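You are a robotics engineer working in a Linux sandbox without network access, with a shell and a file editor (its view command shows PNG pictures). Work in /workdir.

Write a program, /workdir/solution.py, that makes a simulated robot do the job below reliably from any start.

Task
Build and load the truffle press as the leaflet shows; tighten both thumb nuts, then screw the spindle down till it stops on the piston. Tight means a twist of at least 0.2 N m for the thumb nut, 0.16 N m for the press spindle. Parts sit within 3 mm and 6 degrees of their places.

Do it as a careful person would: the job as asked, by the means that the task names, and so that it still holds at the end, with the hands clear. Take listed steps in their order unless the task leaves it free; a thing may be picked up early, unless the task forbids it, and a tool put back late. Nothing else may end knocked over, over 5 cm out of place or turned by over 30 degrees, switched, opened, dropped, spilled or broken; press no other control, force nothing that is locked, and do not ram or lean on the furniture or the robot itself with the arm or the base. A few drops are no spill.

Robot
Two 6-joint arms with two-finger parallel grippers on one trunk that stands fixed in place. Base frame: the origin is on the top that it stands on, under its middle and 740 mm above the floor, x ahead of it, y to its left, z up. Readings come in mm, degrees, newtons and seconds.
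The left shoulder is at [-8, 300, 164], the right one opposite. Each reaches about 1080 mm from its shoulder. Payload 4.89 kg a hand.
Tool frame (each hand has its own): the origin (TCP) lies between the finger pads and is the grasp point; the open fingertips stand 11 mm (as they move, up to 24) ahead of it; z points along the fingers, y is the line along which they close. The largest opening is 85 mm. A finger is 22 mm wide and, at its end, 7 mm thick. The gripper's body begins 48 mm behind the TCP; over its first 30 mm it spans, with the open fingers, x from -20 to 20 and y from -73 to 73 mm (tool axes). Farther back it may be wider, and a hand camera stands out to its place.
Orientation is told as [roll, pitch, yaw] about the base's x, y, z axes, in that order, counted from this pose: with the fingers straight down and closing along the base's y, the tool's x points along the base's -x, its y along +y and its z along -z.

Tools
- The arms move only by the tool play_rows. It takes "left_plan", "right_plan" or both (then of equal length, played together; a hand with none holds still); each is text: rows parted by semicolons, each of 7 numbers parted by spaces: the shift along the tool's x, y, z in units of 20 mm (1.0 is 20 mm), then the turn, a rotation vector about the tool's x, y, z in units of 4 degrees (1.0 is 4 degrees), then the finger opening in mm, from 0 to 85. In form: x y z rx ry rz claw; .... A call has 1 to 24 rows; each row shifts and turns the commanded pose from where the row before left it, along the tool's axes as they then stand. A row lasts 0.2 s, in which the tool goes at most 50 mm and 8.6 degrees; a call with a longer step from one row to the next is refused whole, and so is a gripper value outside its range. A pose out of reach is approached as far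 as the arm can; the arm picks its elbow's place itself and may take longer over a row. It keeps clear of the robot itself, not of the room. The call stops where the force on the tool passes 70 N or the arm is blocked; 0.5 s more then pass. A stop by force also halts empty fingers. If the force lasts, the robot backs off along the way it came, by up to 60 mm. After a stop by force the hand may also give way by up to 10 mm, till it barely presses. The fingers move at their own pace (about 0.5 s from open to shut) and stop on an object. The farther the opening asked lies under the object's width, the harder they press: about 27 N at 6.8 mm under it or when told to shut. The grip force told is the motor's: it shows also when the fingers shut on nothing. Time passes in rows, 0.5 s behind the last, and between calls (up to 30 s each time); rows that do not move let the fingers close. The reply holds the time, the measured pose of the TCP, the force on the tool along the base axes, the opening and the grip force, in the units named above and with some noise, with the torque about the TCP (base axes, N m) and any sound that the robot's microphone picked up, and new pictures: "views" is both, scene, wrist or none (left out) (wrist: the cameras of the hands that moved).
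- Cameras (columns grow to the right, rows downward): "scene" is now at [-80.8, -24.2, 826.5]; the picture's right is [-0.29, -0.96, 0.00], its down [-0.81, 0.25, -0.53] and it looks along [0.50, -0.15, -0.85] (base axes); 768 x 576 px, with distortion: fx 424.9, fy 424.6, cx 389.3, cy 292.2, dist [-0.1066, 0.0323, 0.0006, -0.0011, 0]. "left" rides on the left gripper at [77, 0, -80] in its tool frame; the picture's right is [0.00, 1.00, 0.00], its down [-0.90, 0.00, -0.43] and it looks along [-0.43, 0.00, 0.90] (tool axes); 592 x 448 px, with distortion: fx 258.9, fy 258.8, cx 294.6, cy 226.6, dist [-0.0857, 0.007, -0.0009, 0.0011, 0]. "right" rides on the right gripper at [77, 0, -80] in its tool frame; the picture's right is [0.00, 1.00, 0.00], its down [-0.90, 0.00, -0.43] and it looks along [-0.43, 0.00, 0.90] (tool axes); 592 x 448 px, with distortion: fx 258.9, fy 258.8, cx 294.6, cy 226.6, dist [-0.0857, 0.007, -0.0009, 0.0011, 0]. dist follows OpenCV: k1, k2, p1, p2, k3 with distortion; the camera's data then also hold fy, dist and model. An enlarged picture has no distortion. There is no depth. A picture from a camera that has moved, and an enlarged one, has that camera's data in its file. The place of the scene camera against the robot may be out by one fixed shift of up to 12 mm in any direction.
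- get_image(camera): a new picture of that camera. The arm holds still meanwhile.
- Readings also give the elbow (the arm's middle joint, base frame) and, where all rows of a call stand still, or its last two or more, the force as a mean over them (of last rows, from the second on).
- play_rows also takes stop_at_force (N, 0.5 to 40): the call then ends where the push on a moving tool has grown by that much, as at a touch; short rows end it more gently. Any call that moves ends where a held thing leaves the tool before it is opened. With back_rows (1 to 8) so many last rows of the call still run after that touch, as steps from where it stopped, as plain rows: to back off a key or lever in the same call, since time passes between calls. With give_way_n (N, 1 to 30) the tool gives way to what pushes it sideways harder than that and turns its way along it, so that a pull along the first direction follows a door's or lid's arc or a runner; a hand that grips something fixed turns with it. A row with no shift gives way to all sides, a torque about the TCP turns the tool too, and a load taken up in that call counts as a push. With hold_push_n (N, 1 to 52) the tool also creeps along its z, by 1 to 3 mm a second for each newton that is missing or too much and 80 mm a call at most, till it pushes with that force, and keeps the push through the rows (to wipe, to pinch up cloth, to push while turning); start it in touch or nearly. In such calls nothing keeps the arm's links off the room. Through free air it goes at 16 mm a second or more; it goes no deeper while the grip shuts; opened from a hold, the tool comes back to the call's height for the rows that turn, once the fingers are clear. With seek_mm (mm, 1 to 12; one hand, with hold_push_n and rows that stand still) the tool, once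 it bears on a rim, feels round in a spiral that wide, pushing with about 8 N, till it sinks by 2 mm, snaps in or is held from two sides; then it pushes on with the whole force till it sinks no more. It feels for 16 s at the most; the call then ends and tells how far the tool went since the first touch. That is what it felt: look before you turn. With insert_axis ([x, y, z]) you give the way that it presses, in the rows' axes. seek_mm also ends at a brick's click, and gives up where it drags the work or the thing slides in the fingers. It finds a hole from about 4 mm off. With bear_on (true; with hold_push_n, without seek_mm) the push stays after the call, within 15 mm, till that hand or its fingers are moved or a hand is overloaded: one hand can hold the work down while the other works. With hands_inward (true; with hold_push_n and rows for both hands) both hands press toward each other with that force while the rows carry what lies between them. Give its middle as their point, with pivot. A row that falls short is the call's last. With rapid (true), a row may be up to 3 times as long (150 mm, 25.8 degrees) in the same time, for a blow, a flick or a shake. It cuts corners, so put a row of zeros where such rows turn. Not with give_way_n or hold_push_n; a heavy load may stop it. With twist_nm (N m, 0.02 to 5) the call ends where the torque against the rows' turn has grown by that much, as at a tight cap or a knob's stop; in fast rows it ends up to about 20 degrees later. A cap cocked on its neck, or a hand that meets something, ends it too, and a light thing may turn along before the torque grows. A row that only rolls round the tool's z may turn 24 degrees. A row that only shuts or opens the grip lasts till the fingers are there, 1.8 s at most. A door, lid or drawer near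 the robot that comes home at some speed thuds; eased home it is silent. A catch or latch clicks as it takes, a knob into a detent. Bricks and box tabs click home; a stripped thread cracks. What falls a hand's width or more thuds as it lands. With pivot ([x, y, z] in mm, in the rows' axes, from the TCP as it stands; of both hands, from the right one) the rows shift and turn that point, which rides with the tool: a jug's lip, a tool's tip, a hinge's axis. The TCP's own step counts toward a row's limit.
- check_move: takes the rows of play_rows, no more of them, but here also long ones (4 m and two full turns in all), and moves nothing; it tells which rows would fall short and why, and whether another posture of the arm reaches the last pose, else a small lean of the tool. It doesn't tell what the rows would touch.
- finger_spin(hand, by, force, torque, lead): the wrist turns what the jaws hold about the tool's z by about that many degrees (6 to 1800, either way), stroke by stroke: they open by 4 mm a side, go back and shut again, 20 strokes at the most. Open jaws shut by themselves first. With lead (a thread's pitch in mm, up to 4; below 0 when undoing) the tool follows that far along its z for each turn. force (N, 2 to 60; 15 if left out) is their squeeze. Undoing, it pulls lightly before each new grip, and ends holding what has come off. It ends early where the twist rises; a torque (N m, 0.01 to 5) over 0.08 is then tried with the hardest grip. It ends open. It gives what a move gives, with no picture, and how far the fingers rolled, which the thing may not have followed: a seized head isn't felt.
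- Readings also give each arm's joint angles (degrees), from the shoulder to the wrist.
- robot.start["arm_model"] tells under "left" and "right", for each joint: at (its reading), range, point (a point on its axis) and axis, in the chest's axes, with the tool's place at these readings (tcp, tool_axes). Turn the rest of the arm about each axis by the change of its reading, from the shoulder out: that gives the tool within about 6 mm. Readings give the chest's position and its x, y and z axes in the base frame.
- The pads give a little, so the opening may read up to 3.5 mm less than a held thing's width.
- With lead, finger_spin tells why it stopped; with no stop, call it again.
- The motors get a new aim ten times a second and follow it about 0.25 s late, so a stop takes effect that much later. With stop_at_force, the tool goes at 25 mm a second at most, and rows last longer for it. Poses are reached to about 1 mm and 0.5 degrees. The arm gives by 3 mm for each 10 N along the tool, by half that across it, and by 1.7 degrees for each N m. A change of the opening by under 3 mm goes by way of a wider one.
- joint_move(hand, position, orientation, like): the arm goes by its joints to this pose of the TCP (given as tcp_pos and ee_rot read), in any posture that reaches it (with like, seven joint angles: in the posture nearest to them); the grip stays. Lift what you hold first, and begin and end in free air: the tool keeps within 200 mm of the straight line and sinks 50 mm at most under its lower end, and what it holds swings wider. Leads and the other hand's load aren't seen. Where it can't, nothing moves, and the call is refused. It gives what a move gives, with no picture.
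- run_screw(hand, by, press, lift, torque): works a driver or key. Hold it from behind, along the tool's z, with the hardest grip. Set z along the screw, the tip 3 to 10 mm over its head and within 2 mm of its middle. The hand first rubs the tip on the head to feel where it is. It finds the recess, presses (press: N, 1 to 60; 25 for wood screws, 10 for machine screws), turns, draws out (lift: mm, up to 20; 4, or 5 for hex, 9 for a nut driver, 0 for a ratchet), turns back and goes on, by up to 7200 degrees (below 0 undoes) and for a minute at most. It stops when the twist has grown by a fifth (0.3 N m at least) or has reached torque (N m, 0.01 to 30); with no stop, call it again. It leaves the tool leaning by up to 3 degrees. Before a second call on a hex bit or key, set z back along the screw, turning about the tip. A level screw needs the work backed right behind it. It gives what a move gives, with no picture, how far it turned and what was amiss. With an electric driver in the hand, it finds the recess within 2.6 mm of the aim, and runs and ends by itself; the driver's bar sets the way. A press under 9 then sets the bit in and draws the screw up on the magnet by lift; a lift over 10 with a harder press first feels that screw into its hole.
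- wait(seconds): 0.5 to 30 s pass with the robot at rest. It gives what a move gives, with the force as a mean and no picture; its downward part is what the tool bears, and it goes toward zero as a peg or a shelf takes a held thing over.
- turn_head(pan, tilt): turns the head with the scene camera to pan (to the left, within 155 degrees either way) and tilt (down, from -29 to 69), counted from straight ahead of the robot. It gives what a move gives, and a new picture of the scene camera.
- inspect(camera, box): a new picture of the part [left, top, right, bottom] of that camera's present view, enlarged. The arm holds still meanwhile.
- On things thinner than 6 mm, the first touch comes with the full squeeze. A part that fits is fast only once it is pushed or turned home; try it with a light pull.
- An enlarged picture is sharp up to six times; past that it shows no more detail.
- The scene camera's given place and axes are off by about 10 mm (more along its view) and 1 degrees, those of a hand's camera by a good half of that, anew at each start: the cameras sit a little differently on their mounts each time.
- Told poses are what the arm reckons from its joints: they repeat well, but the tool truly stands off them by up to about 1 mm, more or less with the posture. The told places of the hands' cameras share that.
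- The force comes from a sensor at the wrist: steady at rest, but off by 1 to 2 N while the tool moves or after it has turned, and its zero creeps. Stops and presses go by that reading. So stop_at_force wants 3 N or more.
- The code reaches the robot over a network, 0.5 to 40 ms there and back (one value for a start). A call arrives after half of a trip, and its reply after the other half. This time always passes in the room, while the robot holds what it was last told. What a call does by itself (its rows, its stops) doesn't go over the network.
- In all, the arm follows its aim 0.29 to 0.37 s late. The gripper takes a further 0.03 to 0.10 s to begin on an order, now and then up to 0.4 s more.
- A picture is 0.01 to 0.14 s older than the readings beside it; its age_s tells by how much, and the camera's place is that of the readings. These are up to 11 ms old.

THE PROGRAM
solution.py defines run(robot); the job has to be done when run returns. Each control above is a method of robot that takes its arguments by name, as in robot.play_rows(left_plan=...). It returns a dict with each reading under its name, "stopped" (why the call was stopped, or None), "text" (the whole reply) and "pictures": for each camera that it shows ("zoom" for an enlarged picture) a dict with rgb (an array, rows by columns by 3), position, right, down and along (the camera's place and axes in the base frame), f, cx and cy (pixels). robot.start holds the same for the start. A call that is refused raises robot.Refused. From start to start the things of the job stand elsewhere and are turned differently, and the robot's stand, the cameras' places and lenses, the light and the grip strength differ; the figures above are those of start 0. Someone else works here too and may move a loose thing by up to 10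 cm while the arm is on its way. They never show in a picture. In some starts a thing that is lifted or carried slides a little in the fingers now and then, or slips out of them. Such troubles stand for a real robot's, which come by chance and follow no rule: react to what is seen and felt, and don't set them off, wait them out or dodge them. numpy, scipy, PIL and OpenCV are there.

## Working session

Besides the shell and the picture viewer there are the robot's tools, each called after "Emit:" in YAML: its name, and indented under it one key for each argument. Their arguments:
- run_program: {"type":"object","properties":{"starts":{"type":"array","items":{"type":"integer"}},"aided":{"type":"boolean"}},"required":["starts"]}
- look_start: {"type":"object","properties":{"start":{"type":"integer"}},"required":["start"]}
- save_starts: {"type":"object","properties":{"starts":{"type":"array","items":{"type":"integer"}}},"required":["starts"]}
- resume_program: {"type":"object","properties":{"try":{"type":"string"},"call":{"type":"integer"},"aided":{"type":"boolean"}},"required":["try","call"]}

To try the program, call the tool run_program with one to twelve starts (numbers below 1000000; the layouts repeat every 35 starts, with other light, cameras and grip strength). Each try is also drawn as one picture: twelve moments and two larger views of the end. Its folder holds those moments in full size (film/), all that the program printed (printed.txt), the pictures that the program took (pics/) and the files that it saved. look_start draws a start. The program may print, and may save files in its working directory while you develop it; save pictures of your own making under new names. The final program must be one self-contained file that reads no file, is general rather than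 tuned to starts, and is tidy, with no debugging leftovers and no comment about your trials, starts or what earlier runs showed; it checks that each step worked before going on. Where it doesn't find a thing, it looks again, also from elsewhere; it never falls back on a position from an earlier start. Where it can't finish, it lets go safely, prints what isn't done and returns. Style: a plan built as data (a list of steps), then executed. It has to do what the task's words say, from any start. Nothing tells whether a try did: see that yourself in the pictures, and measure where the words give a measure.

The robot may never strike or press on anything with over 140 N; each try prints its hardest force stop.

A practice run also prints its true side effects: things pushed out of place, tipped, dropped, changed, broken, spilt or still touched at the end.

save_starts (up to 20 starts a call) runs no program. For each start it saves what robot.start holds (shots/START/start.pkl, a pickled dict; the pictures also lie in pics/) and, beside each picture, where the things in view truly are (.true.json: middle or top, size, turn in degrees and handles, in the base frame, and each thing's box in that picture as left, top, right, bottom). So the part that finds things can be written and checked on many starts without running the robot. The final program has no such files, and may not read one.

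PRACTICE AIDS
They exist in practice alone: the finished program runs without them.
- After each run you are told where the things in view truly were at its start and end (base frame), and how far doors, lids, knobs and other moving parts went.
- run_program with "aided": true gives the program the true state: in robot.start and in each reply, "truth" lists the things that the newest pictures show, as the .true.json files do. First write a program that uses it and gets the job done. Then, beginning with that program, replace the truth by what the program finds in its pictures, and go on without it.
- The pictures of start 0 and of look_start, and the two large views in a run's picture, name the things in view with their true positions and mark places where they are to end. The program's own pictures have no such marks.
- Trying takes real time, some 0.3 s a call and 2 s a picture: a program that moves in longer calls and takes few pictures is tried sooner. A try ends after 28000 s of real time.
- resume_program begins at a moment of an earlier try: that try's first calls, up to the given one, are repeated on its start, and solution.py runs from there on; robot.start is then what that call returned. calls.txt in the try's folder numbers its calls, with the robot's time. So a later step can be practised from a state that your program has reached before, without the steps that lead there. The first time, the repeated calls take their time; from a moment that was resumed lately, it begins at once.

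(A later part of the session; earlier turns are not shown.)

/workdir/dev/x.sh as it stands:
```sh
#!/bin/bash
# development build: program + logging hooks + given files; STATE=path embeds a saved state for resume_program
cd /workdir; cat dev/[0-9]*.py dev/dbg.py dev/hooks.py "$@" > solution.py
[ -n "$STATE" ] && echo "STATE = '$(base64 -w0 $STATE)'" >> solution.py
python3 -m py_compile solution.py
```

```bash
cd /workdir; cat dev/24_bench.py dev/25_reach.py dev/26_plan.py
```

```text
# ---------------------------------------------------------------- what is known of the table

# For each kind: how many there are, the least merit of a true find, and the tilts it can rest at, the usual one first.
KINDS = {
    "cup": (1, 0.22, (0, 90, 180)), "holder": (1, 0.25, (0, 180)), "die": (1, 0.16, (0, 180)),
    "barrel": (1, 0.21, (0, 90)), "roll": (1, 0.11, (0, 90)), "piston": (1, 0.26, (0, 90, 128, 180)),
    "crossbar": (1, 0.15, (0, 90)), "nut": (2, 0.15, (0, 90, 180)), "spindle": (1, 0.065, (77, 180)),
    "stand": (1, 0.2, (0,))}
ON_TABLE = (10, 10, 0, 0, 0, 10)


def standing(thing):
    return lean(thing.pose) < 20


def on_its_side(thing):
    return 20 <= lean(thing.pose) < 160


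def freedom(thing):
    """How far, in its own axes, a thing that lies loose may be from a rough pose."""
    if on_its_side(thing):
        return 5, 1.5, 5, 6, 6, 0
    return (5, 5, 3, 8, 8, 0) if thing.kind == "roll" else (5, 5, 0, 0, 0, 5 * (thing.kind in LONG))


def best_views(views, thing, count):
    return sorted(views, key=lambda view: -unit(thing.middle - origin(view.pose)) @ (view.pose[:3, 2] - UP))[:count]


def overlap(thing, others):
    return any(other.distance(thinned(thing.skin, 200)).min() < -3 for other in others
               if length(other.middle - thing.middle) < other.shape.radius + thing.shape.radius)


class Bench:
    """The job's things as last seen, a skyline of everything else, and what has failed so far."""

    def __init__(self):
        self.things, self.heights = [], np.zeros(CELLS, np.float32)
        self.doubted_things, self.shunned_poses = [], []

    def find(self, kind, seated):
        return [thing for thing in self.things if thing.kind == kind and thing.seated == seated]

    def but(self, thing):
        return [other for other in self.things if other is not thing]

    @property
    def press(self):
        return [thing for thing in self.things if thing.seated]

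    @property
    def frame(self):
        return self.find("frame", True)[0]

    def set_frame(self, pose):
        """Puts the frame at that pose, and all that is in it."""
        if not self.things:
            self.things = [Thing(SHAPES["frame"], pose, "frame")]
            self.things[0].seated = True
        if abs(wrap(heading(pose) - heading(self.frame.pose))) > 90:
            pose = pose @ turn(z=180)
        change = pose @ inverse(self.frame.pose)
        for thing in self.press:
            thing.pose = change @ thing.pose

    def take_in(self, views):
        """Finds the frame and every loose thing anew."""
        self.things, first = self.press, not views[0].camera.calibrated
        if first:
            self.set_frame(Survey(views).likely("frame", 0, 1)[0][1].pose)
            self.calibrate(views, 14)
        survey = Survey(views)
        fits = []
        for pose in [self.frame.pose] + [thing.pose for _, thing in survey.likely("frame", 0, 2)]:
            self.set_frame(pose)
            fits.append(fit(best_views(views, self.frame, 5), self.frame, ON_TABLE, self.but(self.frame), reaches=(4, 2, 1)))
        self.set_frame(max(fits, key=lambda found: found.support).pose)
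        self.gather(survey, views, lambda tilts: tilts[:1])
        self.gather(survey, views, lambda tilts: tilts[1:])
        if first:
            self.calibrate(views, 0)
        self.heights = with_surroundings(survey.skyline(self.things))

    def missing(self, kind):
        return KINDS[kind][0] - sum(thing.kind == kind for thing in self.things)

    def gather(self, survey, views, some):
        """Adds the things that are still missing, at some of their tilts, the surest finds first."""
        finds = []
        for kind, (_, least, tilts) in KINDS.items():
            for tilt in some(tilts) if self.missing(kind) else ():
                for score, thing in survey.likely(kind, tilt, self.missing(kind) + 3):
                    if score > least and not overlap(thing, self.things + ROBOT_FEET):
                        found = fit(best_views(views, thing, 4), thing, freedom(thing), self.press,
                                    thing.pose @ thing.shape.belly, reaches=(3, 1.6, 1))
                        finds.append((score * found.support, thing.at(found.pose)))
        for merit, thing in sorted(finds, key=lambda entry: -entry[0] * self.trust(entry[1])):
            if merit > KINDS[thing.kind][1] and self.missing(thing.kind) and not overlap(thing, self.things):
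                self.things.append(thing)

    def trust(self, thing):
        """Less than 1 where a close look has already failed to show such a thing."""
        return 0.5 ** sum(other.kind == thing.kind and length(other.middle - thing.middle) < 8
                          for other in self.doubted_things)

    def calibrate(self, views, span):
        """Finds how the camera truly sits from the things that stand flat, each sought `span` mm round its place."""
        sightings = []
        for thing in self.things:
            if thing.kind == "frame" or not thing.seated and lean(thing.pose) < 0.1 and thing.kind != "roll":
                fits = [fit([view], thing, ON_TABLE, self.but(thing), reaches=(2, 1.2, 0.8),
                            start=search(view, thing, (span, span, 0, 0, 0, span / 3), 2.0).pose)
                        for view in best_views(views, thing, 8)]
                marks = [found.marks[0] for found in fits if found.support > 0.35]
                if len(marks) > 1:
                    sightings.append((thing, marks))
        if not sightings:
            raise Trouble("the frame is not to be seen")
        poses = calibrate(views[0].camera, [(thing.pose, marks) for thing, marks in sightings])
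        for (thing, _), pose in zip(sightings, poses):
            if thing.seated:
                self.set_frame(pose)
            else:
                thing.pose = pose

    def skyline(self, points):
        return self.heights[cells_of(points)]

    def block(self, thing):
        """Notes that something unseen stands where this thing would."""
        self.heights[cells_of(thing.skin)] = np.maximum(self.heights[cells_of(thing.skin)], 60)

    def gaps(self, thing):
        """For each cell of the table, how far it is to anything other than this thing."""
        free = np.uint8(self.heights < 15)
        for other in self.but(thing) + ROBOT_FEET:
            for piece in other.shape.pieces:
                cv2.fillConvexPoly(free, cv2.convexHull(np.int32(np.c_[cells_of(apply(other.pose, piece))[::-1]])), 0)
        return CELL * cv2.distanceTransform(free, cv2.DIST_L2, 5)

# ---------------------------------------------------------------- the right arm's build

SHOULDER_HEIGHT, UPPER_ARM, FOREARM, SIDESTEP, WRIST, HAND = 164.0, 425.0, 392.0, 134.0, 100.0, 242.0


def wrist_turn(swing, pitch, bend, roll):
    return turn(z=swing) @ turn(y=pitch) @ turn(x=90 - bend) @ turn(z=-roll) @ FINGERS_DOWN


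def posture(pose):
    """A tool pose as swing of the arm, reach of the wrist, height of the TCP and three wrist angles.

    Straight lines in these numbers lead round the arm's foot and keep the wrist within its ranges.
    """
    x, y, _ = origin(pose) - HAND * pose[:3, 2] - FOOT
    reach = np.sqrt(max(x * x + y * y - SIDESTEP ** 2, 0.0))
    swing = np.degrees(np.arctan2(y, x) - np.arctan2(SIDESTEP, reach))
    out, side, up = (turn(z=-swing) @ pose)[:3, 2]
    pitch, bend = np.degrees(np.arctan2(-out, -up)), np.degrees(np.arccos(np.clip(side, -1, 1)))
    roll = heading(inverse(wrist_turn(swing, pitch, bend, 0)) @ pose)
    return np.array([swing, reach, pose[2, 3], pitch, bend, roll])


def tool_pose(numbers):
    swing, reach, height, pitch, bend, roll = numbers
    pose = wrist_turn(swing, pitch, bend, roll)
    pose[:3, 3] = FOOT + apply(turn(z=swing), [reach, SIDESTEP, 0]) + HAND * pose[:3, 2]
    pose[2, 3] = height
    return pose


def limbs(pose):
    """The joint angles for a tool pose, and the arm's pieces as ends and radii of capsules."""
    swing, reach, height, pitch, bend, roll = posture(pose)
    level = height - HAND * pose[2, 2]
    link = np.array([np.cos(np.radians(pitch)), 0, -np.sin(np.radians(pitch))])
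    shoulder, wrist = np.array([0, 0, SHOULDER_HEIGHT]), np.array([reach, 0, level]) - WRIST * link
    span = length(wrist - shoulder)
    fold = np.arccos(np.clip((span ** 2 - UPPER_ARM ** 2 - FOREARM ** 2) / (2 * UPPER_ARM * FOREARM), -1, 1))
    rise = (np.arctan2(wrist[0], wrist[2] - SHOULDER_HEIGHT)
            - np.arctan2(FOREARM * np.sin(fold), UPPER_ARM + FOREARM * np.cos(fold)))
    elbow = shoulder + UPPER_ARM * np.array([np.sin(rise), 0, np.cos(rise)])
    side, fingers = np.array([0.0, 1.0, 0.0]), (turn(z=-swing) @ pose)[:3, 2]
    centre = wrist + WRIST * link + SIDESTEP * side
    ends = np.array([
        [[0, 0, 0], shoulder],
        [shoulder, shoulder + 150 * side],
        [shoulder + 138 * side, elbow + 138 * side],
        [elbow + 7 * side, wrist + 7 * side],
        [wrist, wrist + SIDESTEP * side],
        [wrist + SIDESTEP * side - 15 * link, centre],
        [centre - 15 * fingers, centre + 105 * fingers]])
    rise, fold = np.degrees([rise, fold])
    joints = np.array([swing, rise, fold, rise + fold - pitch, bend, roll])
    return joints, FOOT + apply(turn(z=swing), ends)


def sweep(a, b):
    """Poses half a row apart that lead from a to b round the arm's foot."""
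    first, last = posture(a), posture(b)
    rough = [tool_pose(numbers) for numbers in np.linspace(first, last, 9)]
    changes = np.array([difference(p, q) for p, q in zip(rough, rough[1:])])
    count = int(np.ceil(8 * max(length(changes[:, :3]).max() / 45, length(changes[:, 3:]).max() / 8, 0.01)))
    return [tool_pose(numbers) for numbers in np.linspace(first, last, 2 * count + 1)[1:-1]] + [b]

# ---------------------------------------------------------------- choosing grasps and ways

LIMB_RADII = np.array([75.0, 84.0, 58.0, 48.0, 46.0, 46.0, 46.0])
HEAD_POLE = np.array([[0.0, 0.0, 0.0], [-60.0, 0.0, 820.0]])

# How each part is held to be put in: its width there, and the height of the fingertips over its foot.
GRIPS = {"cup": (56, 11), "holder": (62, 4), "die": (33, 10.5), "barrel": (50, 58), "roll": (38, 47),
         "piston": (22, 14), "crossbar": (30, 2.5), "nut": (27.6, 4), "spindle": (47, 79)}

# How high over a grasp the hand stops to look.
HOVER = 75.0

Hold = namedtuple("Hold", "width held cost")
Grasp = namedtuple("Grasp", "cost hold tool opening")


def off_line(points, ends):
    """The least distance of the points from the line between two ends."""
    way = ends[1] - ends[0]
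    return length(points - ends[0] - np.clip((points - ends[0]) @ way / (way @ way), 0, 1)[:, None] * way).min()


def strain(tool):
    """0 for a pose that the arm takes with ease, more near its limits, infinite past them."""
    (swing, rise, fold, wrist, bend, roll), ends = limbs(tool)
    skin, outer = apply(tool, gripper(60).skin[::5]), np.linspace(ends[2:, 0], ends[2:, 1], 12).reshape(-1, 3)
    angles = [158 - fold, (fold - 12) / 3, 160 - abs(swing), rise + 80, wrist + 55, 68 - abs(bend - 90), 171 - abs(roll)]
    gaps = [off_line(skin, ends[0]) - 90, off_line(skin, ends[1]) - 84, off_line(skin, ends[2]) - 80,
            off_line(skin, ends[3]) - 48, off_line(skin, HEAD_POLE) - 60, off_line(outer, HEAD_POLE) - 110]
    margins = np.r_[angles, np.divide(gaps, 4)]
    return np.maximum(6 - margins, 0).sum() / 2 if margins.min() > 0 else np.inf


def clearance(points, radii, things):
    """The least gap, counted up to 30 mm, between balls round the points and the things."""
    least, radii = 30.0, np.broadcast_to(radii, len(points))
    for thing in things:
        near = length(points - thing.middle) < thing.shape.radius + radii + least
        if near.any():
            least = min(least, (thing.distance(points[near]) - radii[near]).min())
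    return least


def room(tool, points, things):
    """The least gap of the arm, and of these points that ride on the tool, to the things and to the table."""
    ends = limbs(tool)[1]
    ends[1] += 10 * UP
    middles, radii = np.linspace(ends[1:, 0], ends[1:, 1], 16).reshape(-1, 3), np.tile(LIMB_RADII[1:], 16)
    behind = apply(tool, points[points[:, 2] < -25])
    return min(clearance(apply(tool, points), 0.0, things), clearance(middles, radii, things),
               (middles[:, 2] - radii).min() - 10, behind[:, 2].min(initial=99) - 3)


def risk(bench, tool, points):
    """How much of the wrist, and of these points that ride on the tool, lies where something unknown may stand."""
    def share(placed):
        under = (bench.skyline(placed) > placed[:, 2] + 1) & (length(placed[:, :2] - FOOT[:2]) > 140)
        return np.clip(placed[under, 2] / 60, 0.5, 3).sum() / 15
    ends, underside = limbs(tool)[1][3:], np.vstack([around(8), (around(8) - UP) / 1.4, -UP])
    wrist = np.linspace(ends[:, 0], ends[:, 1], 6).reshape(-1, 1, 3)[1:] + 54 * underside
    return share(apply(tool, points)) + 20 * share(wrist.reshape(-1, 3))


def pose_cost(bench, tool, opening, thing):
    """How awkward it is to have the hand there, at this thing."""
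    cost = strain(tool)
    if cost < np.inf:
        skin = gripper(round(opening)).skin
        gap, doubt = room(tool, skin, bench.but(thing)), risk(bench, tool, skin)
        if 0.5 < gap < 12:
            gap = min(gap, *(room(shift(z=up) @ tool, skin, bench.but(thing)) for up in (20, 40, 60)))
        cost += np.inf if gap < 0.5 or doubt > 50 else (8 / gap) ** 2 + 6 * np.log1p(doubt / 3) + doubt / 2
        cost += 8 * sum(length(pose[:2, 3] - tool[:2, 3]) < 25 and length(difference(pose, tool)[3:]) < 25
                        for pose in bench.shunned_poses)
    return cost


def fits_round(thing, tool, width):
    """Whether the fingers can shut to this width with nothing else of the hand touching the thing."""
    return clearance(hand(tool, width + 2).skin, 0.0, [thing]) > 0


def upright_holds(kind):
    width, tip = GRIPS[kind]
    return [(0.0, Hold(width, inverse(shift(z=tip + tip_ahead(width)) @ FINGERS_DOWN), 0.0))]


@lru_cache(maxsize=None)
def leaning_holds(kind, tilt):
    """Ways to grip across a round stretch of a thing that rests at this tilt: (place of that axis, hold)."""
    shape, holds = SHAPES[kind], []
    tubes = shape.solids[shape.solids[:, 4] > 0]
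    stretches = tubes[tubes[:, 4] == 6] if kind == "frame" else tubes[tubes[:, 4] > 10]
    for x, _, _, _, radius, _, low, high in stretches:
        core = Thing(Shape(tubes[tubes[:, 0] == x] - [x, 0, 0, 0, 0, 0, 0, 0]), resting(shape, tilt, 0))
        for slant, side in itertools.product(range(-70, 71, 10), (90, -90) if tilt % 180 else (90,)):
            hold = best_hold(core, 2 * radius, low, high, turn(x=slant) @ turn(z=side) @ FINGERS_DOWN)
            if hold:
                holds.append((x, hold._replace(cost=hold.cost + abs(slant) / 12 + abs(x) / 8)))
    return holds


def best_hold(thing, width, low, high, attitude):
    """Places the pads, at this attitude of the tool, over as much of the stretch from low to high as they can."""
    tip = tip_ahead(width)
    axis = apply(thing.pose, np.arange(low + 0.5, high)[:, None] * UP)
    places = axis.mean(0) + np.mgrid[-50:51:2, 0:1, -70:41:2].reshape(3, -1).T @ attitude[:3, :3].T
    lowest = min(hand(attitude, opening).skin[:, 2].min() for opening in (width, min(width + 22, 85)))
    places = places[places[:, 2] + lowest > 2]
    local = (axis - places[:, None]) @ attitude[:3, :3]
    touch = ((np.abs(local[..., 0]) < 9.5) & (np.abs(local[..., 2] - tip + 18.5) < 17)).sum(1)
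    costs = 15 / np.clip(touch, 1e-3, 24) + length(local - [0, 0, tip - 12]).min(1) / 10 + length(local.mean(1)) / 100
    for i in np.argsort(costs)[:150]:
        tool = shift(*places[i]) @ attitude
        if touch[i] >= 3 and fits_round(thing, tool, width):
            return Hold(width, inverse(tool) @ thing.pose, costs[i])
    return None


def working_holds(thing):
    """The holds by which a thing, as it rests, can go straight into the press."""
    if standing(thing):
        return upright_holds(thing.kind)
    if thing.kind != "spindle" or not on_its_side(thing):
        return []
    return [(x, hold._replace(cost=hold.cost + lean(hold.held @ FINGERS_DOWN) / 8 + 15 * (hold.held[0, 3] < 0)))
            for x, hold in leaning_holds("spindle", 77)]


def grasps(bench, thing, holds):
    """These holds from every side that the thing allows, the best first.

    The heavy frame stays upright only if the fingers close along the line of its posts.
    """
    found = []
    for (x, hold), spin in itertools.product(holds, [0] if on_its_side(thing) else range(0, 360, 10)):
        tool = thing.pose @ shift(x) @ turn(z=spin) @ inverse(hold.held)
        if thing.kind in LONG:
            hold = hold._replace(held=inverse(tool) @ thing.pose)
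            if thing.kind == "frame" and (abs(hold.held[1, 0]) < 0.98 or room(tool, thing.skin[:0], [thing]) < 6):
                continue
            if not fits_round(thing, tool, hold.width):
                continue
        for play, extra in ((22, 0), (11, 3)):
            opening = min(hold.width + play, 85)
            cost = pose_cost(bench, tool, opening, thing)
            if cost < np.inf:
                found.append(Grasp(hold.cost + cost + extra, hold, tool, opening))
            if cost < 5 or strain(tool) == np.inf:
                break
    return sorted(found, key=lambda grasp: grasp.cost)


def release_opening(hold):
    return min(hold.width + 10, 85)


def ranked_goals(bench, thing, hold, goals):
    """Of the goals (cost, pose of the thing), those that can be reached with this hold, the best first."""
    costs = [(cost + pose_cost(bench, pose @ inverse(hold.held), release_opening(hold), thing), pose)
             for cost, pose in goals]
    return sorted((entry for entry in costs if entry[0] < np.inf), key=lambda entry: entry[0])


def laden(hold, thing):
    """Points on the hand and on the thing that it holds, in the tool frame."""
    return np.vstack([gripper(round(hold.width)).skin, apply(hold.held, thing.shape.skin)])


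def can_carry(bench, thing, grasp, goal):
    over = shift(z=HOVER) @ goal @ inverse(grasp.hold.held)
    return any(ways(bench, grasp.tool, over, laden(grasp.hold, thing), bench.but(thing)))


def carries(bench, thing, holds, goals_for):
    """Grasps from which the thing can be brought to one of the goals, the best first."""
    ranked, pairs = {}, []
    for grasp in grasps(bench, thing, holds):
        if len(pairs) > (3 if thing.kind == "frame" else 30):
            break
        key = grasp.hold.held.tobytes()
        if key not in ranked:
            ranked[key] = ranked_goals(bench, thing, grasp.hold, goals_for(grasp.hold))
        pairs += [(grasp.cost + cost, grasp) for cost, goal in ranked[key][:1]
                  if thing.kind != "frame" or can_carry(bench, thing, grasp, goal)]
    return [grasp for _, grasp in sorted(pairs, key=lambda pair: pair[0])]


def free_spots(gaps):
    """The most open places of the table that the hand reaches with ease."""
    spots = np.mgrid[150:640:10, -760:120:10, 0:1].reshape(3, -1).T.astype(float)
    spots = spots[(np.abs(length(spots - FOOT) - 450) < 150) & (length(spots) > 220)]
    return spots[np.argsort(-gaps[cells_of(spots)])[:500]]


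def rest_tilts(thing):
    """The tilts at which to put a thing down: as it belongs, or at least nearer to that than it lies."""
    if thing.kind == "spindle":
        return (77, 95, 115) if lean(thing.pose) > 130 else (77,)
    return [tilt for tilt in (0, 20, 35, 50, 65, 90) if tilt <= max(lean(thing.pose) - 60, 0)]


def table_goals(gaps, thing, hold):
    """For each way that this hold lets the thing be put down, the best place on the open table: (cost, pose)."""
    goals, spots, tilts = [], free_spots(gaps), rest_tilts(thing)
    for tilt in {side * tilt for tilt in tilts for side in (1, -1)}:
        pose = turn(*tilt * hold.held[1, :3]) @ shift(*-thing.shape.middle)
        pose = shift(z=-apply(pose, thing.shape.skin)[:, 2].min()) @ pose
        points = np.vstack([thing.at(pose).skin, hand(pose @ inverse(hold.held), release_opening(hold)).skin])
        points = points[points[:, 2] < 50]
        footprint = points[np.r_[np.unique(points[:, :2] // 9, axis=0, return_index=True)[1],
                                 cv2.convexHull(np.float32(points[:, :2]), returnPoints=False)[:, 0]]]
        for yaw in range(0, 360, 10 if thing.kind == "frame" else 20):
            gap = gaps[cells_of(spots[:, None] + apply(turn(z=yaw), footprint))].min(1)
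            costs = (25 / np.clip(gap, 1, 55)) ** 2 + length(spots - thing.middle) / 300
            if gap[costs.argmin()] > 7:
                goals.append((costs.min() + (abs(tilt) - tilts[0]) / 3, shift(*spots[costs.argmin()]) @ turn(z=yaw) @ pose))
    return goals


def raised(pose, height):
    return shift(z=max(height - pose[2, 3], 0)) @ pose


def ways(bench, start, goal, points, things):
    """Clear ways from start to goal for these points on the tool, the lowest first: rows up, and rows across and down."""
    def at_shoulder(tool):
        return off_line(apply(tool, points), limbs(tool)[1][1]) < 78

    def clear(tool):
        placed = apply(tool, points)
        return (strain(tool) < np.inf and placed[:, 2].min() > 70 and not at_shoulder(tool)
                and risk(bench, shift(z=-10) @ tool, points) < 0.3
                and clearance(placed, 0.0, things) > 12 and room(tool, points[:0], things) > 3)
    for height in np.arange(max(start[2, 3], goal[2, 3]), 520, 20):
        first, last = raised(start, height), raised(goal, height)
        if at_shoulder(first) or at_shoulder(last):
            return
        if clear(last):
            swing, _, _, _, _, roll = (posture(first) + posture(last)) / 2
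            detour = tool_pose([swing, 400, height, 0, 90, roll])
            for across in (sweep(first, last), sweep(first, detour) + sweep(detour, last)):
                if all(map(clear, across)):
                    rise = between(start, first, 35) if height > start[2, 3] else []
                    yield rise, across[1::2] + [last] + between(last, goal, 35)
```

```bash
cd /workdir; cat dev/30_arm.py dev/90_run.py dev/hooks.py dev/l.sh
```

```text
# ---------------------------------------------------------------- moving

class Arm:
    """One arm: keeps count of its commanded pose and of its latest readings."""

    def __init__(self, robot, side):
        self.robot, self.side = robot, side
        self.read(robot.start)
        self.aim, self.claw = self.pose, min(self.opening, 85)
        self.lens = robot.start["pictures"][side]
        self.camera = Camera(self.lens, self.pose)

    def read(self, reply):
        attitude = np.eye(4)
        attitude[:3, :3] = Rotation.from_euler("xyz", reply[self.side + "_ee_rot"], degrees=True).as_matrix()
        self.pose = shift(*reply[self.side + "_tcp_pos"]) @ attitude @ FINGERS_DOWN
        self.opening = max(reply[self.side + "_opening"], 0.0)
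        return reply

    def rows(self, poses):
        changes = [difference(a, b) / [20, 20, 20, 4, 4, 4] for a, b in zip([self.aim] + poses, poses)]
        return {self.side + "_plan": "; ".join(" ".join(f"{value:.5f}" for value in (*change, self.claw))
                                               for change in changes)}

    def ask(self, control, **arguments):
        try:
            return getattr(self.robot, control)(**arguments)
        except self.robot.Refused as refusal:
            raise Trouble(f"the robot refused {control}: {refusal}") from None

    def reaches(self, poses):
        try:
            return "fall short" not in self.ask("check_move", **self.rows(list(thinned(np.array(poses), 24))))["text"]
        except Trouble:
            return False

    def play(self, poses, **options):
        """Runs through the poses, a row each; tells why it was stopped, if it was."""
        for first in range(0, len(poses), 24):
            part = poses[first:first + 24]
            reply = self.read(self.ask("play_rows", **self.rows(part), **options))
            stopped = reply["stopped"] or ("out of reach" if "out of reach" in reply["text"] else None)
            self.aim = self.pose if stopped or {"hold_push_n", "twist_nm"} & set(options) else part[-1]
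            if stopped and "left the tool" in stopped:
                raise Trouble("what the hand held has slipped out")
            if stopped:
                return stopped
        return None

    def follow(self, poses, rest=3):
        """Goes through free air and comes to rest."""
        stopped = self.play(poses + poses[-1:] * rest)
        if stopped:
            raise Trouble(f"the {self.side} arm was stopped: {stopped}")
        self.aim = self.aim @ step(0.3 * difference(self.aim, self.pose) * (rest >= 3))

    def move(self, goal, most=45.0, rest=3):
        self.follow(between(self.aim, goal, most), rest)

    def feel(self, goal, most, force):
        """Goes slowly to the goal, or till it touches."""
        return self.play(between(self.aim, goal, most) + [goal], stop_at_force=force)

    def settle(self, goal):
        """Takes up what the joints' friction leaves of a move; it comes from above each time."""
        for _ in range(3):
            if length(origin(self.pose)[:2] - origin(goal)[:2]) < 0.45 and length(difference(self.pose, goal)[3:]) < 0.4:
                break
            self.aim = self.pose
            self.play([shift(z=4) @ goal, shift(z=2) @ goal, goal, goal])

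    def grip(self, opening):
        self.claw = opening
        self.play([self.aim] * 2)

    def seek(self):
        """Bears down lightly and feels round for the hole."""
        self.play([self.aim] * 2, hold_push_n=10, seek_mm=2.5, insert_axis=(-self.aim[2, :3]).tolist())

    def spin(self, by, pitch, torque):
        """Turns what lies between the fingers along its thread; tells how far, and whether the twist rose to the torque."""
        reply = self.read(self.ask("finger_spin", hand=self.side, by=by, force=15, torque=torque, lead=pitch))
        self.aim, self.claw = self.pose, min(self.opening, 85)
        return abs(reply["fingers rolled"]), "torque" in (reply["stopped"] or "")

    def meets_twist(self, torque):
        """Turns slowly on by a few degrees; tells whether the twist grew by that much."""
        return "torque" in (self.play(between(self.aim, self.aim @ turn(z=6), most_turn=0.251), twist_nm=torque) or "")

    def view(self, picture):
        return View(picture, self.camera, self.pose, [hand(self.pose, min(self.opening, 85))])

    def look(self):
        return self.view(self.ask("get_image", camera=self.side)["pictures"][self.side])

    def zoom(self, points, margin):
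        """An enlarged picture of the part of the view that holds these points, with a margin in mm."""
        whole = self.view(self.lens)
        pixels = np.clip(whole.project(points), 0, whole.size)
        low, high = pixels.min(0), pixels.max(0)
        half = whole.size * np.clip(((high - low + 2 * margin / whole.scale(points.mean(0))) / whole.size).max(), 1 / 6, 1) / 2
        middle = np.clip((low + high) / 2, half, whole.size - half)
        box = [int(round(value)) for value in (*(middle - half), *(middle + half))]
        return self.view(self.ask("inspect", camera=self.side, box=box)["pictures"]["zoom"])



# ---------------------------------------------------------------- the plan

NUTS = [Seat("nut", "crossbar", x, 190, 185.4, 2.6, 185.4, 180) for x in POSTS]
SPINDLE = Seat("spindle", "crossbar", 0, 180, 173, 3.5, 173, 158)

# Each step: what it brings about, how it is done, and with what.  A thread is given by its pitch and a twist in N m.
PLAN = [
    ("left hand out of the way", Builder.get_ready),
    ("parts found", Builder.survey),
    ("frame within reach", Builder.place_frame),
    ("catch cup in the ring", Builder.put_in, Seat("cup", "frame", 0, 20, 16, 2, 16, 16)),
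    ("die holder over the posts", Builder.put_in, Seat("holder", "frame", 0, 166, 56, 3, 56, 56)),
    ("die in its holder", Builder.put_in, Seat("die", "holder", 0, 74, 68.5, 1.5, 60, 60)),
    ("barrel on the die", Builder.put_in, Seat("barrel", "holder", 0, 76, 64, 3, 64, 64)),
    ("paste roll in the barrel", Builder.put_in, Seat("roll", "barrel", 0, 144, 105, 10, 76, 76)),
    ("piston on the roll", Builder.put_in, Seat("piston", "barrel", 0, 144, 134, 4, 134, 134)),
    ("crossbar on the posts", Builder.put_in, Seat("crossbar", "frame", 0, 190, 166, 3, 166, 166)),
    ("first thumb nut on its stud", Builder.put_in, NUTS[0]),
    ("first thumb nut tight", Builder.screw_home, NUTS[0], 0.8, 0.3),
    ("second thumb nut on its stud", Builder.put_in, NUTS[1]),
    ("second thumb nut tight", Builder.screw_home, NUTS[1], 0.8, 0.3),
    ("spindle in the crossbar", Builder.put_in, SPINDLE),
    ("spindle down on the piston", Builder.screw_home, SPINDLE, 3, 0.25),
]


def run(robot):
    builder = Builder(robot)
    for done, (name, action, *details) in enumerate(PLAN):
        try:
            builder.attempt(action, details)
        except Trouble as trouble:
            print(f"Giving up, as {trouble}. Not done:", "; ".join(name for name, *_ in PLAN[done:]))
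            break
        print("Done:", name)
    builder.stand_clear()
# ---- development hooks: log every call and every fit, save the state after each step
ROBOT = [None]
def truth_of(thing):
    T = [t for t in ROBOT[0].truth if t['name'] == TRUE[thing.kind]]
    if not T: return ''
    t = min(T, key=lambda t: length(thing.middle - t['centre']))
    return f"err {thing.middle - t['centre']} true tilt {t['tilt']} yaw {t['yaw']}"
def keep_view(v):
    return dict(png=cv2.imencode('.png', v.rgb)[1], pic={'f': v.focal[0], 'fy': v.focal[1], 'cx': v.centre[0], 'cy': v.centre[1], 'dist': v.distortion}, tool=v.in_the_way[0].pose, opening=WORKER[0].arm.opening,
                mount=v.camera.mount, error=v.camera.error.copy())
_locate = locate
def locate(view, thing, leeway, others=(), about=None):
    f = _locate(view, thing, leeway, others, about); t = thing.at(f.pose); inhand = about is WORKER[0].arm.pose
    note(f"   FIT[{ROBOT[0].n}] {thing.kind}{' inhand' if inhand else ''} s{f.support:.2f} d{difference(thing.pose, f.pose) if not inhand else difference(about, f.pose @ inverse(thing.pose) @ about)} at {six(f.pose)}", truth_of(t))
    draw(view, [t], f'v{ROBOT[0].n:03d}_{thing.kind}.jpg')
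    with open('fits.pkl', 'ab') as out:
        pickle.dump(dict(n=ROBOT[0].n, view=keep_view(view), kind=thing.kind, pose=thing.pose, leeway=leeway, others=[(o.kind, o.pose) for o in others], about=about, inhand=inhand, found=f.pose, support=f.support,
                         truth=[q for q in ROBOT[0].truth if q['name'] == TRUE[thing.kind]]), out)
    return f
_take_in = Bench.take_in
def take_in(self, views, *a):
    t0 = time.process_time()
    pickle.dump([({'rgb': v.rgb, 'f': v.focal[0], 'fy': v.focal[1], 'cx': v.centre[0], 'cy': v.centre[1], 'dist': v.distortion}, v.in_the_way[0].pose) for v in views] + [pack(WORKER[0])], open(f'survey{ROBOT[0].n:03d}.pkl', 'wb'))
    _take_in(self, views, *a)
    note(f'   SURVEY[{ROBOT[0].n}] {len(views)} views {time.process_time() - t0:.0f}s cam', views[0].camera.error, '; '.join(f"{t.kind} {np.round(t.middle).astype(int)}" + (f' t{lean(t.pose):.0f}' if lean(t.pose) > 2 else '') for t in self.things if not t.seated or t.kind == 'frame'))
Bench.take_in = take_in
def pack(w):
    return dict(things=[(t.kind, t.pose, t.seated) for t in w.bench.things], heights=zlib.compress(w.bench.heights.tobytes()), error=w.arm.camera.error, mount=w.arm.camera.mount,
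                calibrated=w.arm.camera.calibrated, aim=w.arm.aim, claw=w.arm.claw, n=ROBOT[0].n)
def unpack(w, st):
    w.bench.things = []
    for k, T, seated in st['things']: t = Thing(SHAPES[k], T, k); t.seated = seated; w.bench.things.append(t)
    w.bench.heights = np.frombuffer(zlib.decompress(st['heights']), np.float32).reshape(CELLS).copy()
    w.arm.camera.error, w.arm.camera.calibrated, w.arm.aim, w.arm.claw = st['error'], st['calibrated'], st['aim'], st['claw']
WORKER = [None]
_init = Builder.__init__
def init(self, robot):
    _init(self, robot); WORKER[0] = self
Builder.__init__ = init
import builtins
def print(*words):
    note(f'== [{ROBOT[0].n}] t={ROBOT[0].time}', *words)
    import sys
    if sys.exc_info()[0] not in (None, Trouble): note(traceback.format_exc())
    if words[0] != 'Done:': builtins.print(f'[{ROBOT[0].n}]', *words)
    pickle.dump(pack(WORKER[0]), open(f'state{ROBOT[0].n:03d}.pkl', 'wb'))
_run = run
def run(robot):
    ROBOT[0] = robot = Logged(robot)
    try: (work if 'work' in globals() else _run)(robot)
    except Exception:
        note(traceback.format_exc()); builtins.print(traceback.format_exc()[-150:])
    builtins.print('cpu %.0f' % time.process_time(), 'steps', sum('Done:' in l for l in LOG))
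def go_on(w, first):
    for name, action, *details in PLAN[first:]:
        w.attempt(action, details); print('Done:', name)
    w.stand_clear()
def tr(*kinds):
    for t in ROBOT[0].truth:
        if t['name'] in [TRUE[k] for k in kinds]: note('   TRUTH', t['name'], t['centre'], t['yaw'], t['tilt'])
def resumed(robot):
    st = pickle.loads(base64.b64decode(STATE))
    robot.start = {**robot.start, 'pictures': robot.get_image(camera='right')['pictures']}; robot.n = st['n'] + 1
    w = Builder(robot); unpack(w, st)
    return w
#!/bin/bash
# compact log: dev/l.sh RUN_startS [width]
sed 's/stopped in row/SIR/; s/the commanded pose now lies.*//; s/the twist at the wrist rose to the torque asked for/TORQUE/; s/(right hand)//; s/  */ /g' /workdir/runs/$1/log.txt | cut -c1-${2:-260}
```

```bash
cd /workdir; cat dev/40_job.py
```

```text
# ---------------------------------------------------------------- handling things

# Places for looking over the table, as swing of the arm, reach of the wrist and roll of the hand.
LOOKOUTS = ((-88, 205, -70), (-50, 400, -80), (-38, 390, -165), (-30, 190, -120), (-7, 375, -165),
            (2, 230, 0), (20, 280, 110), (34, 520, 165), (31, 475, 60), (50, 355, 40))
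MORE_LOOKOUTS = ((-120, 260, -60), (-75, 420, -150), (-20, 560, -120), (15, 600, -100), (55, 560, -150), (45, 640, 90))
LOOKOUT_HEIGHT = 330.0

# The share of a thing's edges that a close look must show: to settle it at once, and to count at all.
CLEAR_SIGHT, LEAST_SIGHT = 0.62, 0.33

# What a step may end with: a check that failed, or a picture that the sums can make nothing of.
MISHAPS = (Trouble, ValueError, IndexError, cv2.error)


class Handler:
    """The right arm, what it knows of the table, and what it holds."""

    def __init__(self, robot):
        self.robot, self.arm, self.bench = robot, Arm(robot, "right"), Bench()
        self.load = self.hold = None

    # -------- getting about

    def carried(self):
        """The load where the hand has it now."""
        return self.load.at(self.arm.pose @ self.hold.held)

    def travel(self, goal, opening=None, then=()):
        """Goes to that tool pose, if there is a clear way and the arm can go on from there; tells whether it went."""
        points = laden(self.hold, self.load) if self.load else gripper(round(max(opening, self.arm.opening))).skin
        for rise, rest in itertools.islice(ways(self.bench, self.arm.aim, goal, points, self.bench.but(self.load)), 6):
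            if self.arm.reaches(rise + rest + list(then)):
                if opening and abs(opening - self.arm.claw) > 1:
                    self.arm.follow(rise, rest=0)
                    self.arm.claw, rise = opening, []
                self.arm.follow(rise + rise[-1:] + rest)
                return True
        return False

    def withdraw(self, by):
        self.arm.move(shift(z=by) @ self.arm.aim, 12)

    # -------- looking

    def get_ready(self):
        """Takes the left arm out of the way, and sees roughly where the frame is before the right one swings."""
        left = Arm(self.robot, "left")
        left.move(raised(left.aim, 340), rest=1)
        left.move(shift(380, 400, 340) @ FINGERS_DOWN, rest=0)
        picture = left.ask("get_image", camera="scene")["pictures"]["scene"]
        survey = Survey([View(picture, Camera(picture, np.eye(4)), np.eye(4))])
        self.bench.set_frame(survey.likely("frame", 0, 1)[0][1].pose)

    def survey(self):
        """Looks over the whole table, and from more places if a part is missing."""
        views = []
        for lookouts in (LOOKOUTS, MORE_LOOKOUTS):
            for swing, reach, roll in lookouts[::1 if posture(self.arm.aim)[0] < 0 else -1]:
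                if self.travel(tool_pose([swing, reach, LOOKOUT_HEIGHT, 0, 90, roll]), 85):
                    views.append(self.arm.look())
            if not views:
                raise Trouble("the table can't be seen")
            self.bench.take_in(views)
            if not any(map(self.bench.missing, GRIPS)):
                return

    def measure(self, thing, leeways, others, about=None):
        """The thing's pose from a close look; each further leeway is tried only if the one before doesn't do."""
        view, best = self.arm.zoom(thing.skin, max(leeways[0][:3]) + 4), Fit(thing.pose, LEAST_SIGHT - 0.05, [])
        for leeway in leeways:
            found = locate(view, thing, leeway, others, about)
            best = found if found.support > best.support + 0.05 else best
            if best.support > CLEAR_SIGHT:
                break
        if not best.marks:
            self.bench.doubted_things.append(thing.at(thing.pose))
            raise Trouble(f"the {thing.kind} is not where it should be")
        return best.pose

    def measure_resting(self, thing):
        yaw = 6 * (thing.kind in LONG)
        if on_its_side(thing):
            return self.measure(thing, [(8, 1.5, 10, 14, 8, 0)], self.bench.but(thing), thing.pose @ thing.shape.belly)
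        top = thing.pose @ shift(z=thing.shape.height * standing(thing))
        leeways = [(10, 10, 0, 0, 0, yaw)] + [(4, 4, 5, 12, 12, yaw / 4)] * (not thing.seated)
        return self.measure(thing, leeways, self.bench.but(thing), top)

    def measure_load(self):
        """Sees how the load truly sits between the pads."""
        yaw = 6 * (self.load.kind in LONG)
        pose = self.measure(self.carried(), [(6, 1.5, 8, 1.5, 10, yaw), (14, 1.5, 14, 1.5, 24, yaw)], [], self.arm.pose)
        self.hold = self.hold._replace(held=inverse(self.arm.pose) @ pose)

    def height_below(self):
        """Feels with the shut fingertips how high the thing under them is."""
        above = self.arm.aim
        self.arm.grip(0)
        self.arm.feel(shift(z=-40) @ above, 2.5, 4)
        height = self.arm.pose[2, 3] - tip_ahead(0)
        self.arm.move(above, 12, rest=0)
        return height

    # -------- taking and putting down

    def hover(self, options, height):
        """Goes to that height over the first of these grasps that the arm can get to, and returns it."""
        for grasp in options[:8]:
            if self.travel(shift(z=height) @ grasp.tool, grasp.opening, [shift(z=-4) @ grasp.tool]):
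                return grasp
        return None

    def grip(self, thing, options):
        """Shuts the fingers on the thing by one of these grasps, and returns its hold."""
        grasp = self.hover(options, HOVER)
        if not grasp:
            return None
        pose = self.measure_resting(thing)
        tool, thing.pose = pose @ inverse(thing.pose) @ grasp.tool, pose
        if pose_cost(self.bench, tool, grasp.opening, thing) == np.inf:
            return None
        over = thing.skin[:, 2].max() + 12 - hand(tool, grasp.opening).skin[:, 2].min()
        self.arm.move(shift(z=min(over, HOVER)) @ tool, 22, rest=1)
        if self.arm.feel(tool, 4, 6):
            if self.arm.pose[2, 3] - tool[2, 3] > 4:
                raise Trouble(f"something is in the way of the fingers at the {thing.kind}")
            self.withdraw(1.5)
        self.arm.grip(0)
        if abs(self.arm.opening - grasp.hold.width) > 3.5:
            self.arm.grip(grasp.opening)
            raise Trouble(f"the fingers missed the {thing.kind}")
        return grasp.hold

    def take(self, thing, options):
        self.hold = self.grip(thing, options)
        self.load = thing if self.hold else None
        return bool(self.load)

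    def bring(self, goals, height):
        """Takes the load to that height over the best of the goals (cost, pose); tells which it was."""
        for _, goal in ranked_goals(self.bench, self.load, self.hold, goals)[:8]:
            tool = goal @ inverse(self.hold.held)
            if self.travel(shift(z=height) @ tool, then=[tool]):
                return goal
        raise Trouble(f"there is no way to bring the {self.load.kind} there")

    def let_go(self):
        thing, self.load = self.load, None
        self.arm.grip(release_opening(self.hold))
        self.withdraw(45)
        return thing

    def set_down(self):
        """Puts the load on a free spot of the table, or else back where it was."""
        try:
            goal = self.bring(table_goals(self.bench.gaps(self.load), self.load, self.hold), HOVER)
        except Trouble:
            goal = self.bring([(0, self.load.pose)], HOVER)
        tool = goal @ inverse(self.hold.held)
        if not self.arm.feel(shift(z=15) @ tool, 5, 8):
            self.arm.feel(shift(z=-8) @ tool, 2.5, 4)
        if self.arm.pose[2, 3] - tool[2, 3] > 16:
            self.bench.block(self.load.at(goal))
            raise Trouble(f"something is under the {self.load.kind}")
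        thing = self.let_go()
        thing.pose = goal
        if lean(goal) > 3:
            self.survey()

    def shift_aside(self, thing):
        """Moves a thing to where it is easier to grip, and turns it towards the upright; tells whether it could."""
        gaps, tilts = self.bench.gaps(thing), KINDS[thing.kind][2] if thing.kind in KINDS else (0,)
        holds = leaning_holds(thing.kind, min(tilts, key=lambda tilt: abs(tilt - lean(thing.pose))))
        if not self.take(thing, carries(self.bench, thing, holds, lambda hold: table_goals(gaps, thing, hold))):
            return False
        self.set_down()
        return True

    def make_way(self, thing):
        """Shifts the thing, or else one of its neighbours; tells whether it could."""
        near = [other for other in self.bench.things if other.kind in GRIPS and not other.seated and other is not thing]
        near.sort(key=lambda other: length(other.middle - thing.middle))
        return any(map(self.shift_aside, [thing] + near[:2]))

    def fetch(self, kind, goals):
        """Picks up such a part so that it can go to one of the goals."""
        for patience in (12, 40, np.inf, np.inf):
            loose = self.bench.find(kind, False)
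            if not loose:
                raise Trouble(f"the {kind} is not to be seen")
            choices = [(thing, carries(self.bench, thing, working_holds(thing), lambda hold: goals)) for thing in loose]
            if any(self.take(thing, [grasp for grasp in options if grasp.cost < patience + 30 * (kind == "spindle")])
                   for thing, options in choices):
                return
            if not self.shift_aside(loose[0]):
                if any(self.take(thing, options) for thing, options in choices):
                    return
                self.make_way(loose[0])
        raise Trouble(f"the {kind} can't be gripped as it must be")

    # -------- getting out of trouble

    def free_hand(self):
        if self.load and abs(self.arm.opening - self.hold.width) > 3.5:
            self.load = None
        if self.load:
            self.set_down()
        elif self.arm.pose[2, 3] < LOOKOUT_HEIGHT:
            self.withdraw(45)

    def lower_here(self):
        """The last resort with a load: straight down till something bears it."""
        if self.load:
            self.arm.feel(shift(z=-self.carried().skin[:, 2].min() - 5) @ self.arm.aim, 5, 5)
            self.let_go()

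    def attempt(self, action, details):
        """Does a step; after any trouble it frees the hand, looks over the table again and tries anew."""
        for failures in range(8):
            try:
                if failures:
                    self.free_hand()
                    self.survey()
                return action(self, *details)
            except MISHAPS as trouble:
                reason = str(trouble)
                print("Trouble:", reason)
                self.bench.shunned_poses.append(self.arm.aim)
        raise Trouble(reason)

    def stand_clear(self):
        """Leaves the hand empty and well above everything."""
        for action in (self.free_hand, self.lower_here, lambda: self.arm.move(raised(self.arm.aim, 400), 25)):
            try:
                action()
            except MISHAPS as trouble:
                print("Trouble:", trouble)


# ---------------------------------------------------------------- building the press

# Where a part goes: the part that guides it, its place along the line of the posts, and the heights of its foot:
# where it enters, where it is let go, how much higher than that is still in, where it then rests, and where it ends.
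Seat = namedtuple("Seat", "kind guide x entry release slack rest end")

OVER_PRESS = 207.0


class Builder(Handler):
    """The steps of the job."""

    unsure_seat = None

    def frame_in_reach(self):
        return 285 < length(self.bench.frame.middle[:2] - FOOT[:2]) < 740

    def place_frame(self):
        """Moves the frame if it stands where the hand can't come down on it."""
        for _ in range(4):
            if self.frame_in_reach():
                return
            self.make_way(self.bench.frame)
            self.survey()
        raise Trouble("the frame can't be brought within reach")

    def seat_pose(self, seat, height):
        return self.bench.frame.pose @ shift(seat.x, 0, height)

    def occupant(self, seat):
        """The part that is known to be in that seat, or None."""
        place = origin(self.seat_pose(seat, seat.rest))
        return next((thing for thing in self.bench.find(seat.kind, True) if length(origin(thing.pose) - place) < 25), None)

    def measure_press(self, kind):
        """Sees where that part of the press truly is."""
        thing = self.bench.find(kind, True)[0]
        others = [other for other in self.bench.press if other is not thing] + ([self.carried()] if self.load else [])
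        pose = self.measure(thing, [(10, 10, 0, 0, 0, 6 * (kind in LONG))], others)
        self.bench.set_frame(pose @ inverse(thing.pose) @ self.bench.frame.pose)

    def insert(self, seat):
        """Fetches a part, lines it up over its seat and lowers it in."""
        goals = [(0, self.seat_pose(seat, seat.release) @ turn(z=spin))
                 for spin in range(0, 360, 180 if seat.kind in LONG else 10)]
        self.fetch(seat.kind, goals)
        goal = inverse(self.bench.frame.pose) @ self.bring(goals, OVER_PRESS - seat.release)
        for _ in range(3):
            self.measure_load()
            self.measure_press(seat.guide)
            part = self.bench.frame.pose @ goal
            if seat.kind not in LONG:
                part = part @ turn(z=heading(inverse(part) @ self.carried().pose))
            tool = part @ inverse(self.hold.held)
            if room(tool, gripper(round(self.hold.width)).skin, self.bench.but(self.load)) < -3:
                raise Trouble(f"the {seat.kind} has slid too far in the fingers")
            self.arm.move(shift(z=OVER_PRESS - seat.release) @ tool, 4, rest=1)
            if self.feed(tool, seat):
                return
            self.arm.move(shift(z=OVER_PRESS - seat.release) @ tool, 8)
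        raise Trouble(f"the {seat.kind} does not go in")

    def feed(self, tool, seat):
        """Lowers the load to that tool pose, feeling round where it catches; tells whether it got there."""
        entry = shift(z=seat.entry - seat.release + 4) @ tool
        if self.arm.feel(entry, 5, 10) and self.arm.pose[2, 3] > entry[2, 3] + 2:
            return False
        self.arm.settle(entry)
        for seeks in range(3):
            if seeks:
                self.arm.seek()
            self.arm.feel(shift(z=min(tool[2, 3] - 4 - self.arm.aim[2, 3], 0)) @ self.arm.aim, 1.8, 8)
            if self.arm.pose[2, 3] - tool[2, 3] < seat.slack:
                return True
        return False

    def sits(self, thing, seat, low, high):
        """Looks where the part is.  It counts as seated if its foot is between those heights of the seat."""
        expected = thing.at(self.seat_pose(seat, (low + high) / 2))
        leeways = [(3, 3, 6 + (high - low) / 2, 1.5, 1.5, 0), (5, 5, 14, 8, 8, 0)]
        thing.pose = self.measure(expected, leeways, [other for other in self.bench.press if other is not thing])
        goal = self.seat_pose(seat, np.clip(thing.pose[2, 3], low, high))
        off = difference(goal @ thing.shape.belly, thing.pose @ thing.shape.belly)
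        thing.seated = length(off[:2]) < 5 and abs(off[2]) < 6 and length(off[3:]) < 5
        if thing.seated:
            thing.pose = goal
        return thing.seated

    def look_in_seat(self, seat):
        """Sees anew what the seat holds; a part that is there but sits askew counts as loose."""
        self.bench.things = self.bench.but(self.occupant(seat))
        thing = Thing(SHAPES[seat.kind], self.seat_pose(seat, seat.release), seat.kind)
        self.bench.things.insert(0, thing)
        if not self.hover(grasps(self.bench, thing, upright_holds(seat.kind)), 50):
            raise Trouble("there is no way to look into the press")
        try:
            self.sits(thing, seat, seat.end, seat.rest)
        except Trouble:
            self.bench.things.remove(thing)

    def put_in(self, seat):
        if seat is self.unsure_seat or self.bench.missing(seat.kind):
            self.look_in_seat(seat)
        if not self.occupant(seat):
            self.insert(seat)
            self.unsure_seat = seat
            if not self.sits(self.let_go(), seat, seat.rest, seat.rest):
                raise Trouble(f"the {seat.kind} does not sit right")
        self.unsure_seat = None

    def screw_home(self, seat, pitch, torque):
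        """Turns the part from above till it is tight, proves the twist with a slow turn, and feels how far down it is."""
        if seat is self.unsure_seat:
            self.put_in(seat)
        thing, self.unsure_seat = self.occupant(seat), seat
        if not self.grip(thing, grasps(self.bench, thing, upright_holds(seat.kind))):
            raise Trouble(f"the {seat.kind} can't be gripped from above")
        tight = False
        for _ in range(6):
            turned, risen = self.arm.spin(900, pitch, torque)
            thing.pose = shift(z=-min(pitch * turned / 360, thing.pose[2, 3] - seat.end)) @ thing.pose
            if risen:
                self.arm.grip(0)
                tight = self.arm.meets_twist(torque)
            if tight:
                break
        self.arm.grip(GRIPS[seat.kind][0] + 14)
        self.withdraw(45)
        if not tight:
            raise Trouble(f"the {seat.kind} does not get tight")
        if abs(self.height_below() - thing.shape.height - seat.end) > 2.7:
            raise Trouble(f"the {seat.kind} has not gone all the way down")
        thing.pose, self.unsure_seat = self.seat_pose(seat, seat.end), None
```

```bash
cd /workdir; dev/x.sh; cat /tmp/t15.py; (timeout 500 python3 /tmp/t15.py 0 > /tmp/o0.txt 2>&1 &) ; timeout 500 python3 /tmp/t15.py 1 > /tmp/o1.txt 2>&1; sleep 10; cut -c1-250 /tmp/o0.txt /tmp/o1.txt
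```

```text
exec(open('/tmp/data.py').read())
cv2.setNumThreads(1)
ref = pickle.load(open('/tmp/cal.pkl','rb'))
import sys
for s in STARTS[int(sys.argv[1])::2]:
    cam, views, tr = views_of(s)
    t0 = time.time()
    B = Bench(); B.take_in(views)
    o = ''
    for t in B.things:
        d = min([length(t.middle - q['centre']) for q in tr if q['name'] == TRUE[t.kind]] + [99]); o += f"{t.kind[:3]} {d:.1f}" + (f" t{lean(t.pose):.0f}" if lean(t.pose) > 1 else '') + ', '
    print(s, '%.0fs' % (time.time() - t0), cam.error - ref[s][0], len(B.things), o)
    pickle.dump(([(t.kind, t.pose, t.seated) for t in B.things], B.heights), open(f'/tmp/bench{s}.pkl', 'wb'))
0 18s [-0.22 -0.38 -0.35 -0.07  0.03 -0.01] 12 fra 0.3, sta 0.3, pis 0.4, hol 0.4, cup 0.3, bar 0.5, rol 1.2 t2, cro 0.5, nut 0.4, die 0.2, nut 0.5, spi 2.5 t78, 
2 20s [ 0.01 -0.66 -0.09 -0.11  0.   -0.03] 12 fra 0.8, sta 0.9, pis 0.9, hol 0.5, die 1.2, cro 0.7, nut 1.0, cup 1.3, bar 0.9, nut 0.9, rol 3.6 t5, spi 2.4 t79, 
5 19s [ 0.59 -1.13 -0.64 -0.19 -0.07 -0.07] 12 fra 0.6, pis 0.5, sta 0.2, hol 0.6, nut 0.5, cro 0.1, cup 0.8, bar 0.7, die 1.2, nut 0.6, rol 2.0 t4, spi 1.6 t78, 
9 14s [ 0.03 -0.42 -0.25 -0.07 -0.   -0.03] 12 fra 0.5, pis 0.5, sta 0.4, hol 0.1, cup 1.0, rol 1.5 t3, bar 0.9, die 1.1, nut 0.8, cro 0.7, nut 0.1, spi 2.8 t78, 
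13 16s [-0.38  0.   -0.32 -0.01  0.05 -0.02] 12 fra 0.2, sta 0.2, hol 0.6, pis 0.2, bar 0.5, cup 0.2, die 0.5, cro 0.3, rol 0.9, nut 0.5, nut 0.4, spi 0.5 t76, 
1 16s [ 0.05  0.11 -0.45 -0.   -0.    0.  ] 12 fra 0.4, pis 0.2, sta 0.3, cup 0.2, bar 0.4, hol 0.5, nut 0.3, die 0.4, nut 0.2, rol 2.4 t1, cro 0.3, spi 3.0 t78, 
3 19s [ 0.1   0.02 -0.11 -0.01 -0.01 -0.  ] 12 fra 0.8, hol 0.7, cup 0.7, pis 0.2, sta 1.0, die 1.0, rol 2.1, cro 0.1, bar 0.9, nut 0.2, nut 1.1, spi 0.8 t75, 
8 18s [-0.25 -0.32 -0.33 -0.06  0.04  0.01] 12 fra 0.8, sta 0.8, hol 0.3, pis 0.7, bar 0.3, cup 0.4, die 0.7, rol 1.8 t6, cro 1.1, nut 1.5, nut 1.3, spi 2.0 t76, 
10 15s [ 0.29 -0.08 -0.42 -0.04 -0.03  0.04] 12 fra 0.3, pis 0.8, cup 1.0, hol 0.9, die 1.1, cro 0.2, sta 0.8, bar 0.3, nut 0.4, nut 0.7, rol 1.9 t4, spi 0.4 t78, 
15 16s [ 0.04 -0.09 -0.39 -0.03 -0.01  0.01] 12 fra 0.5, sta 0.2, hol 0.4, cup 0.3, cro 0.7, bar 0.3, pis 0.5, rol 0.7 t2, nut 0.3, die 0.6, nut 0.4, spi 10.4 t74, 
```

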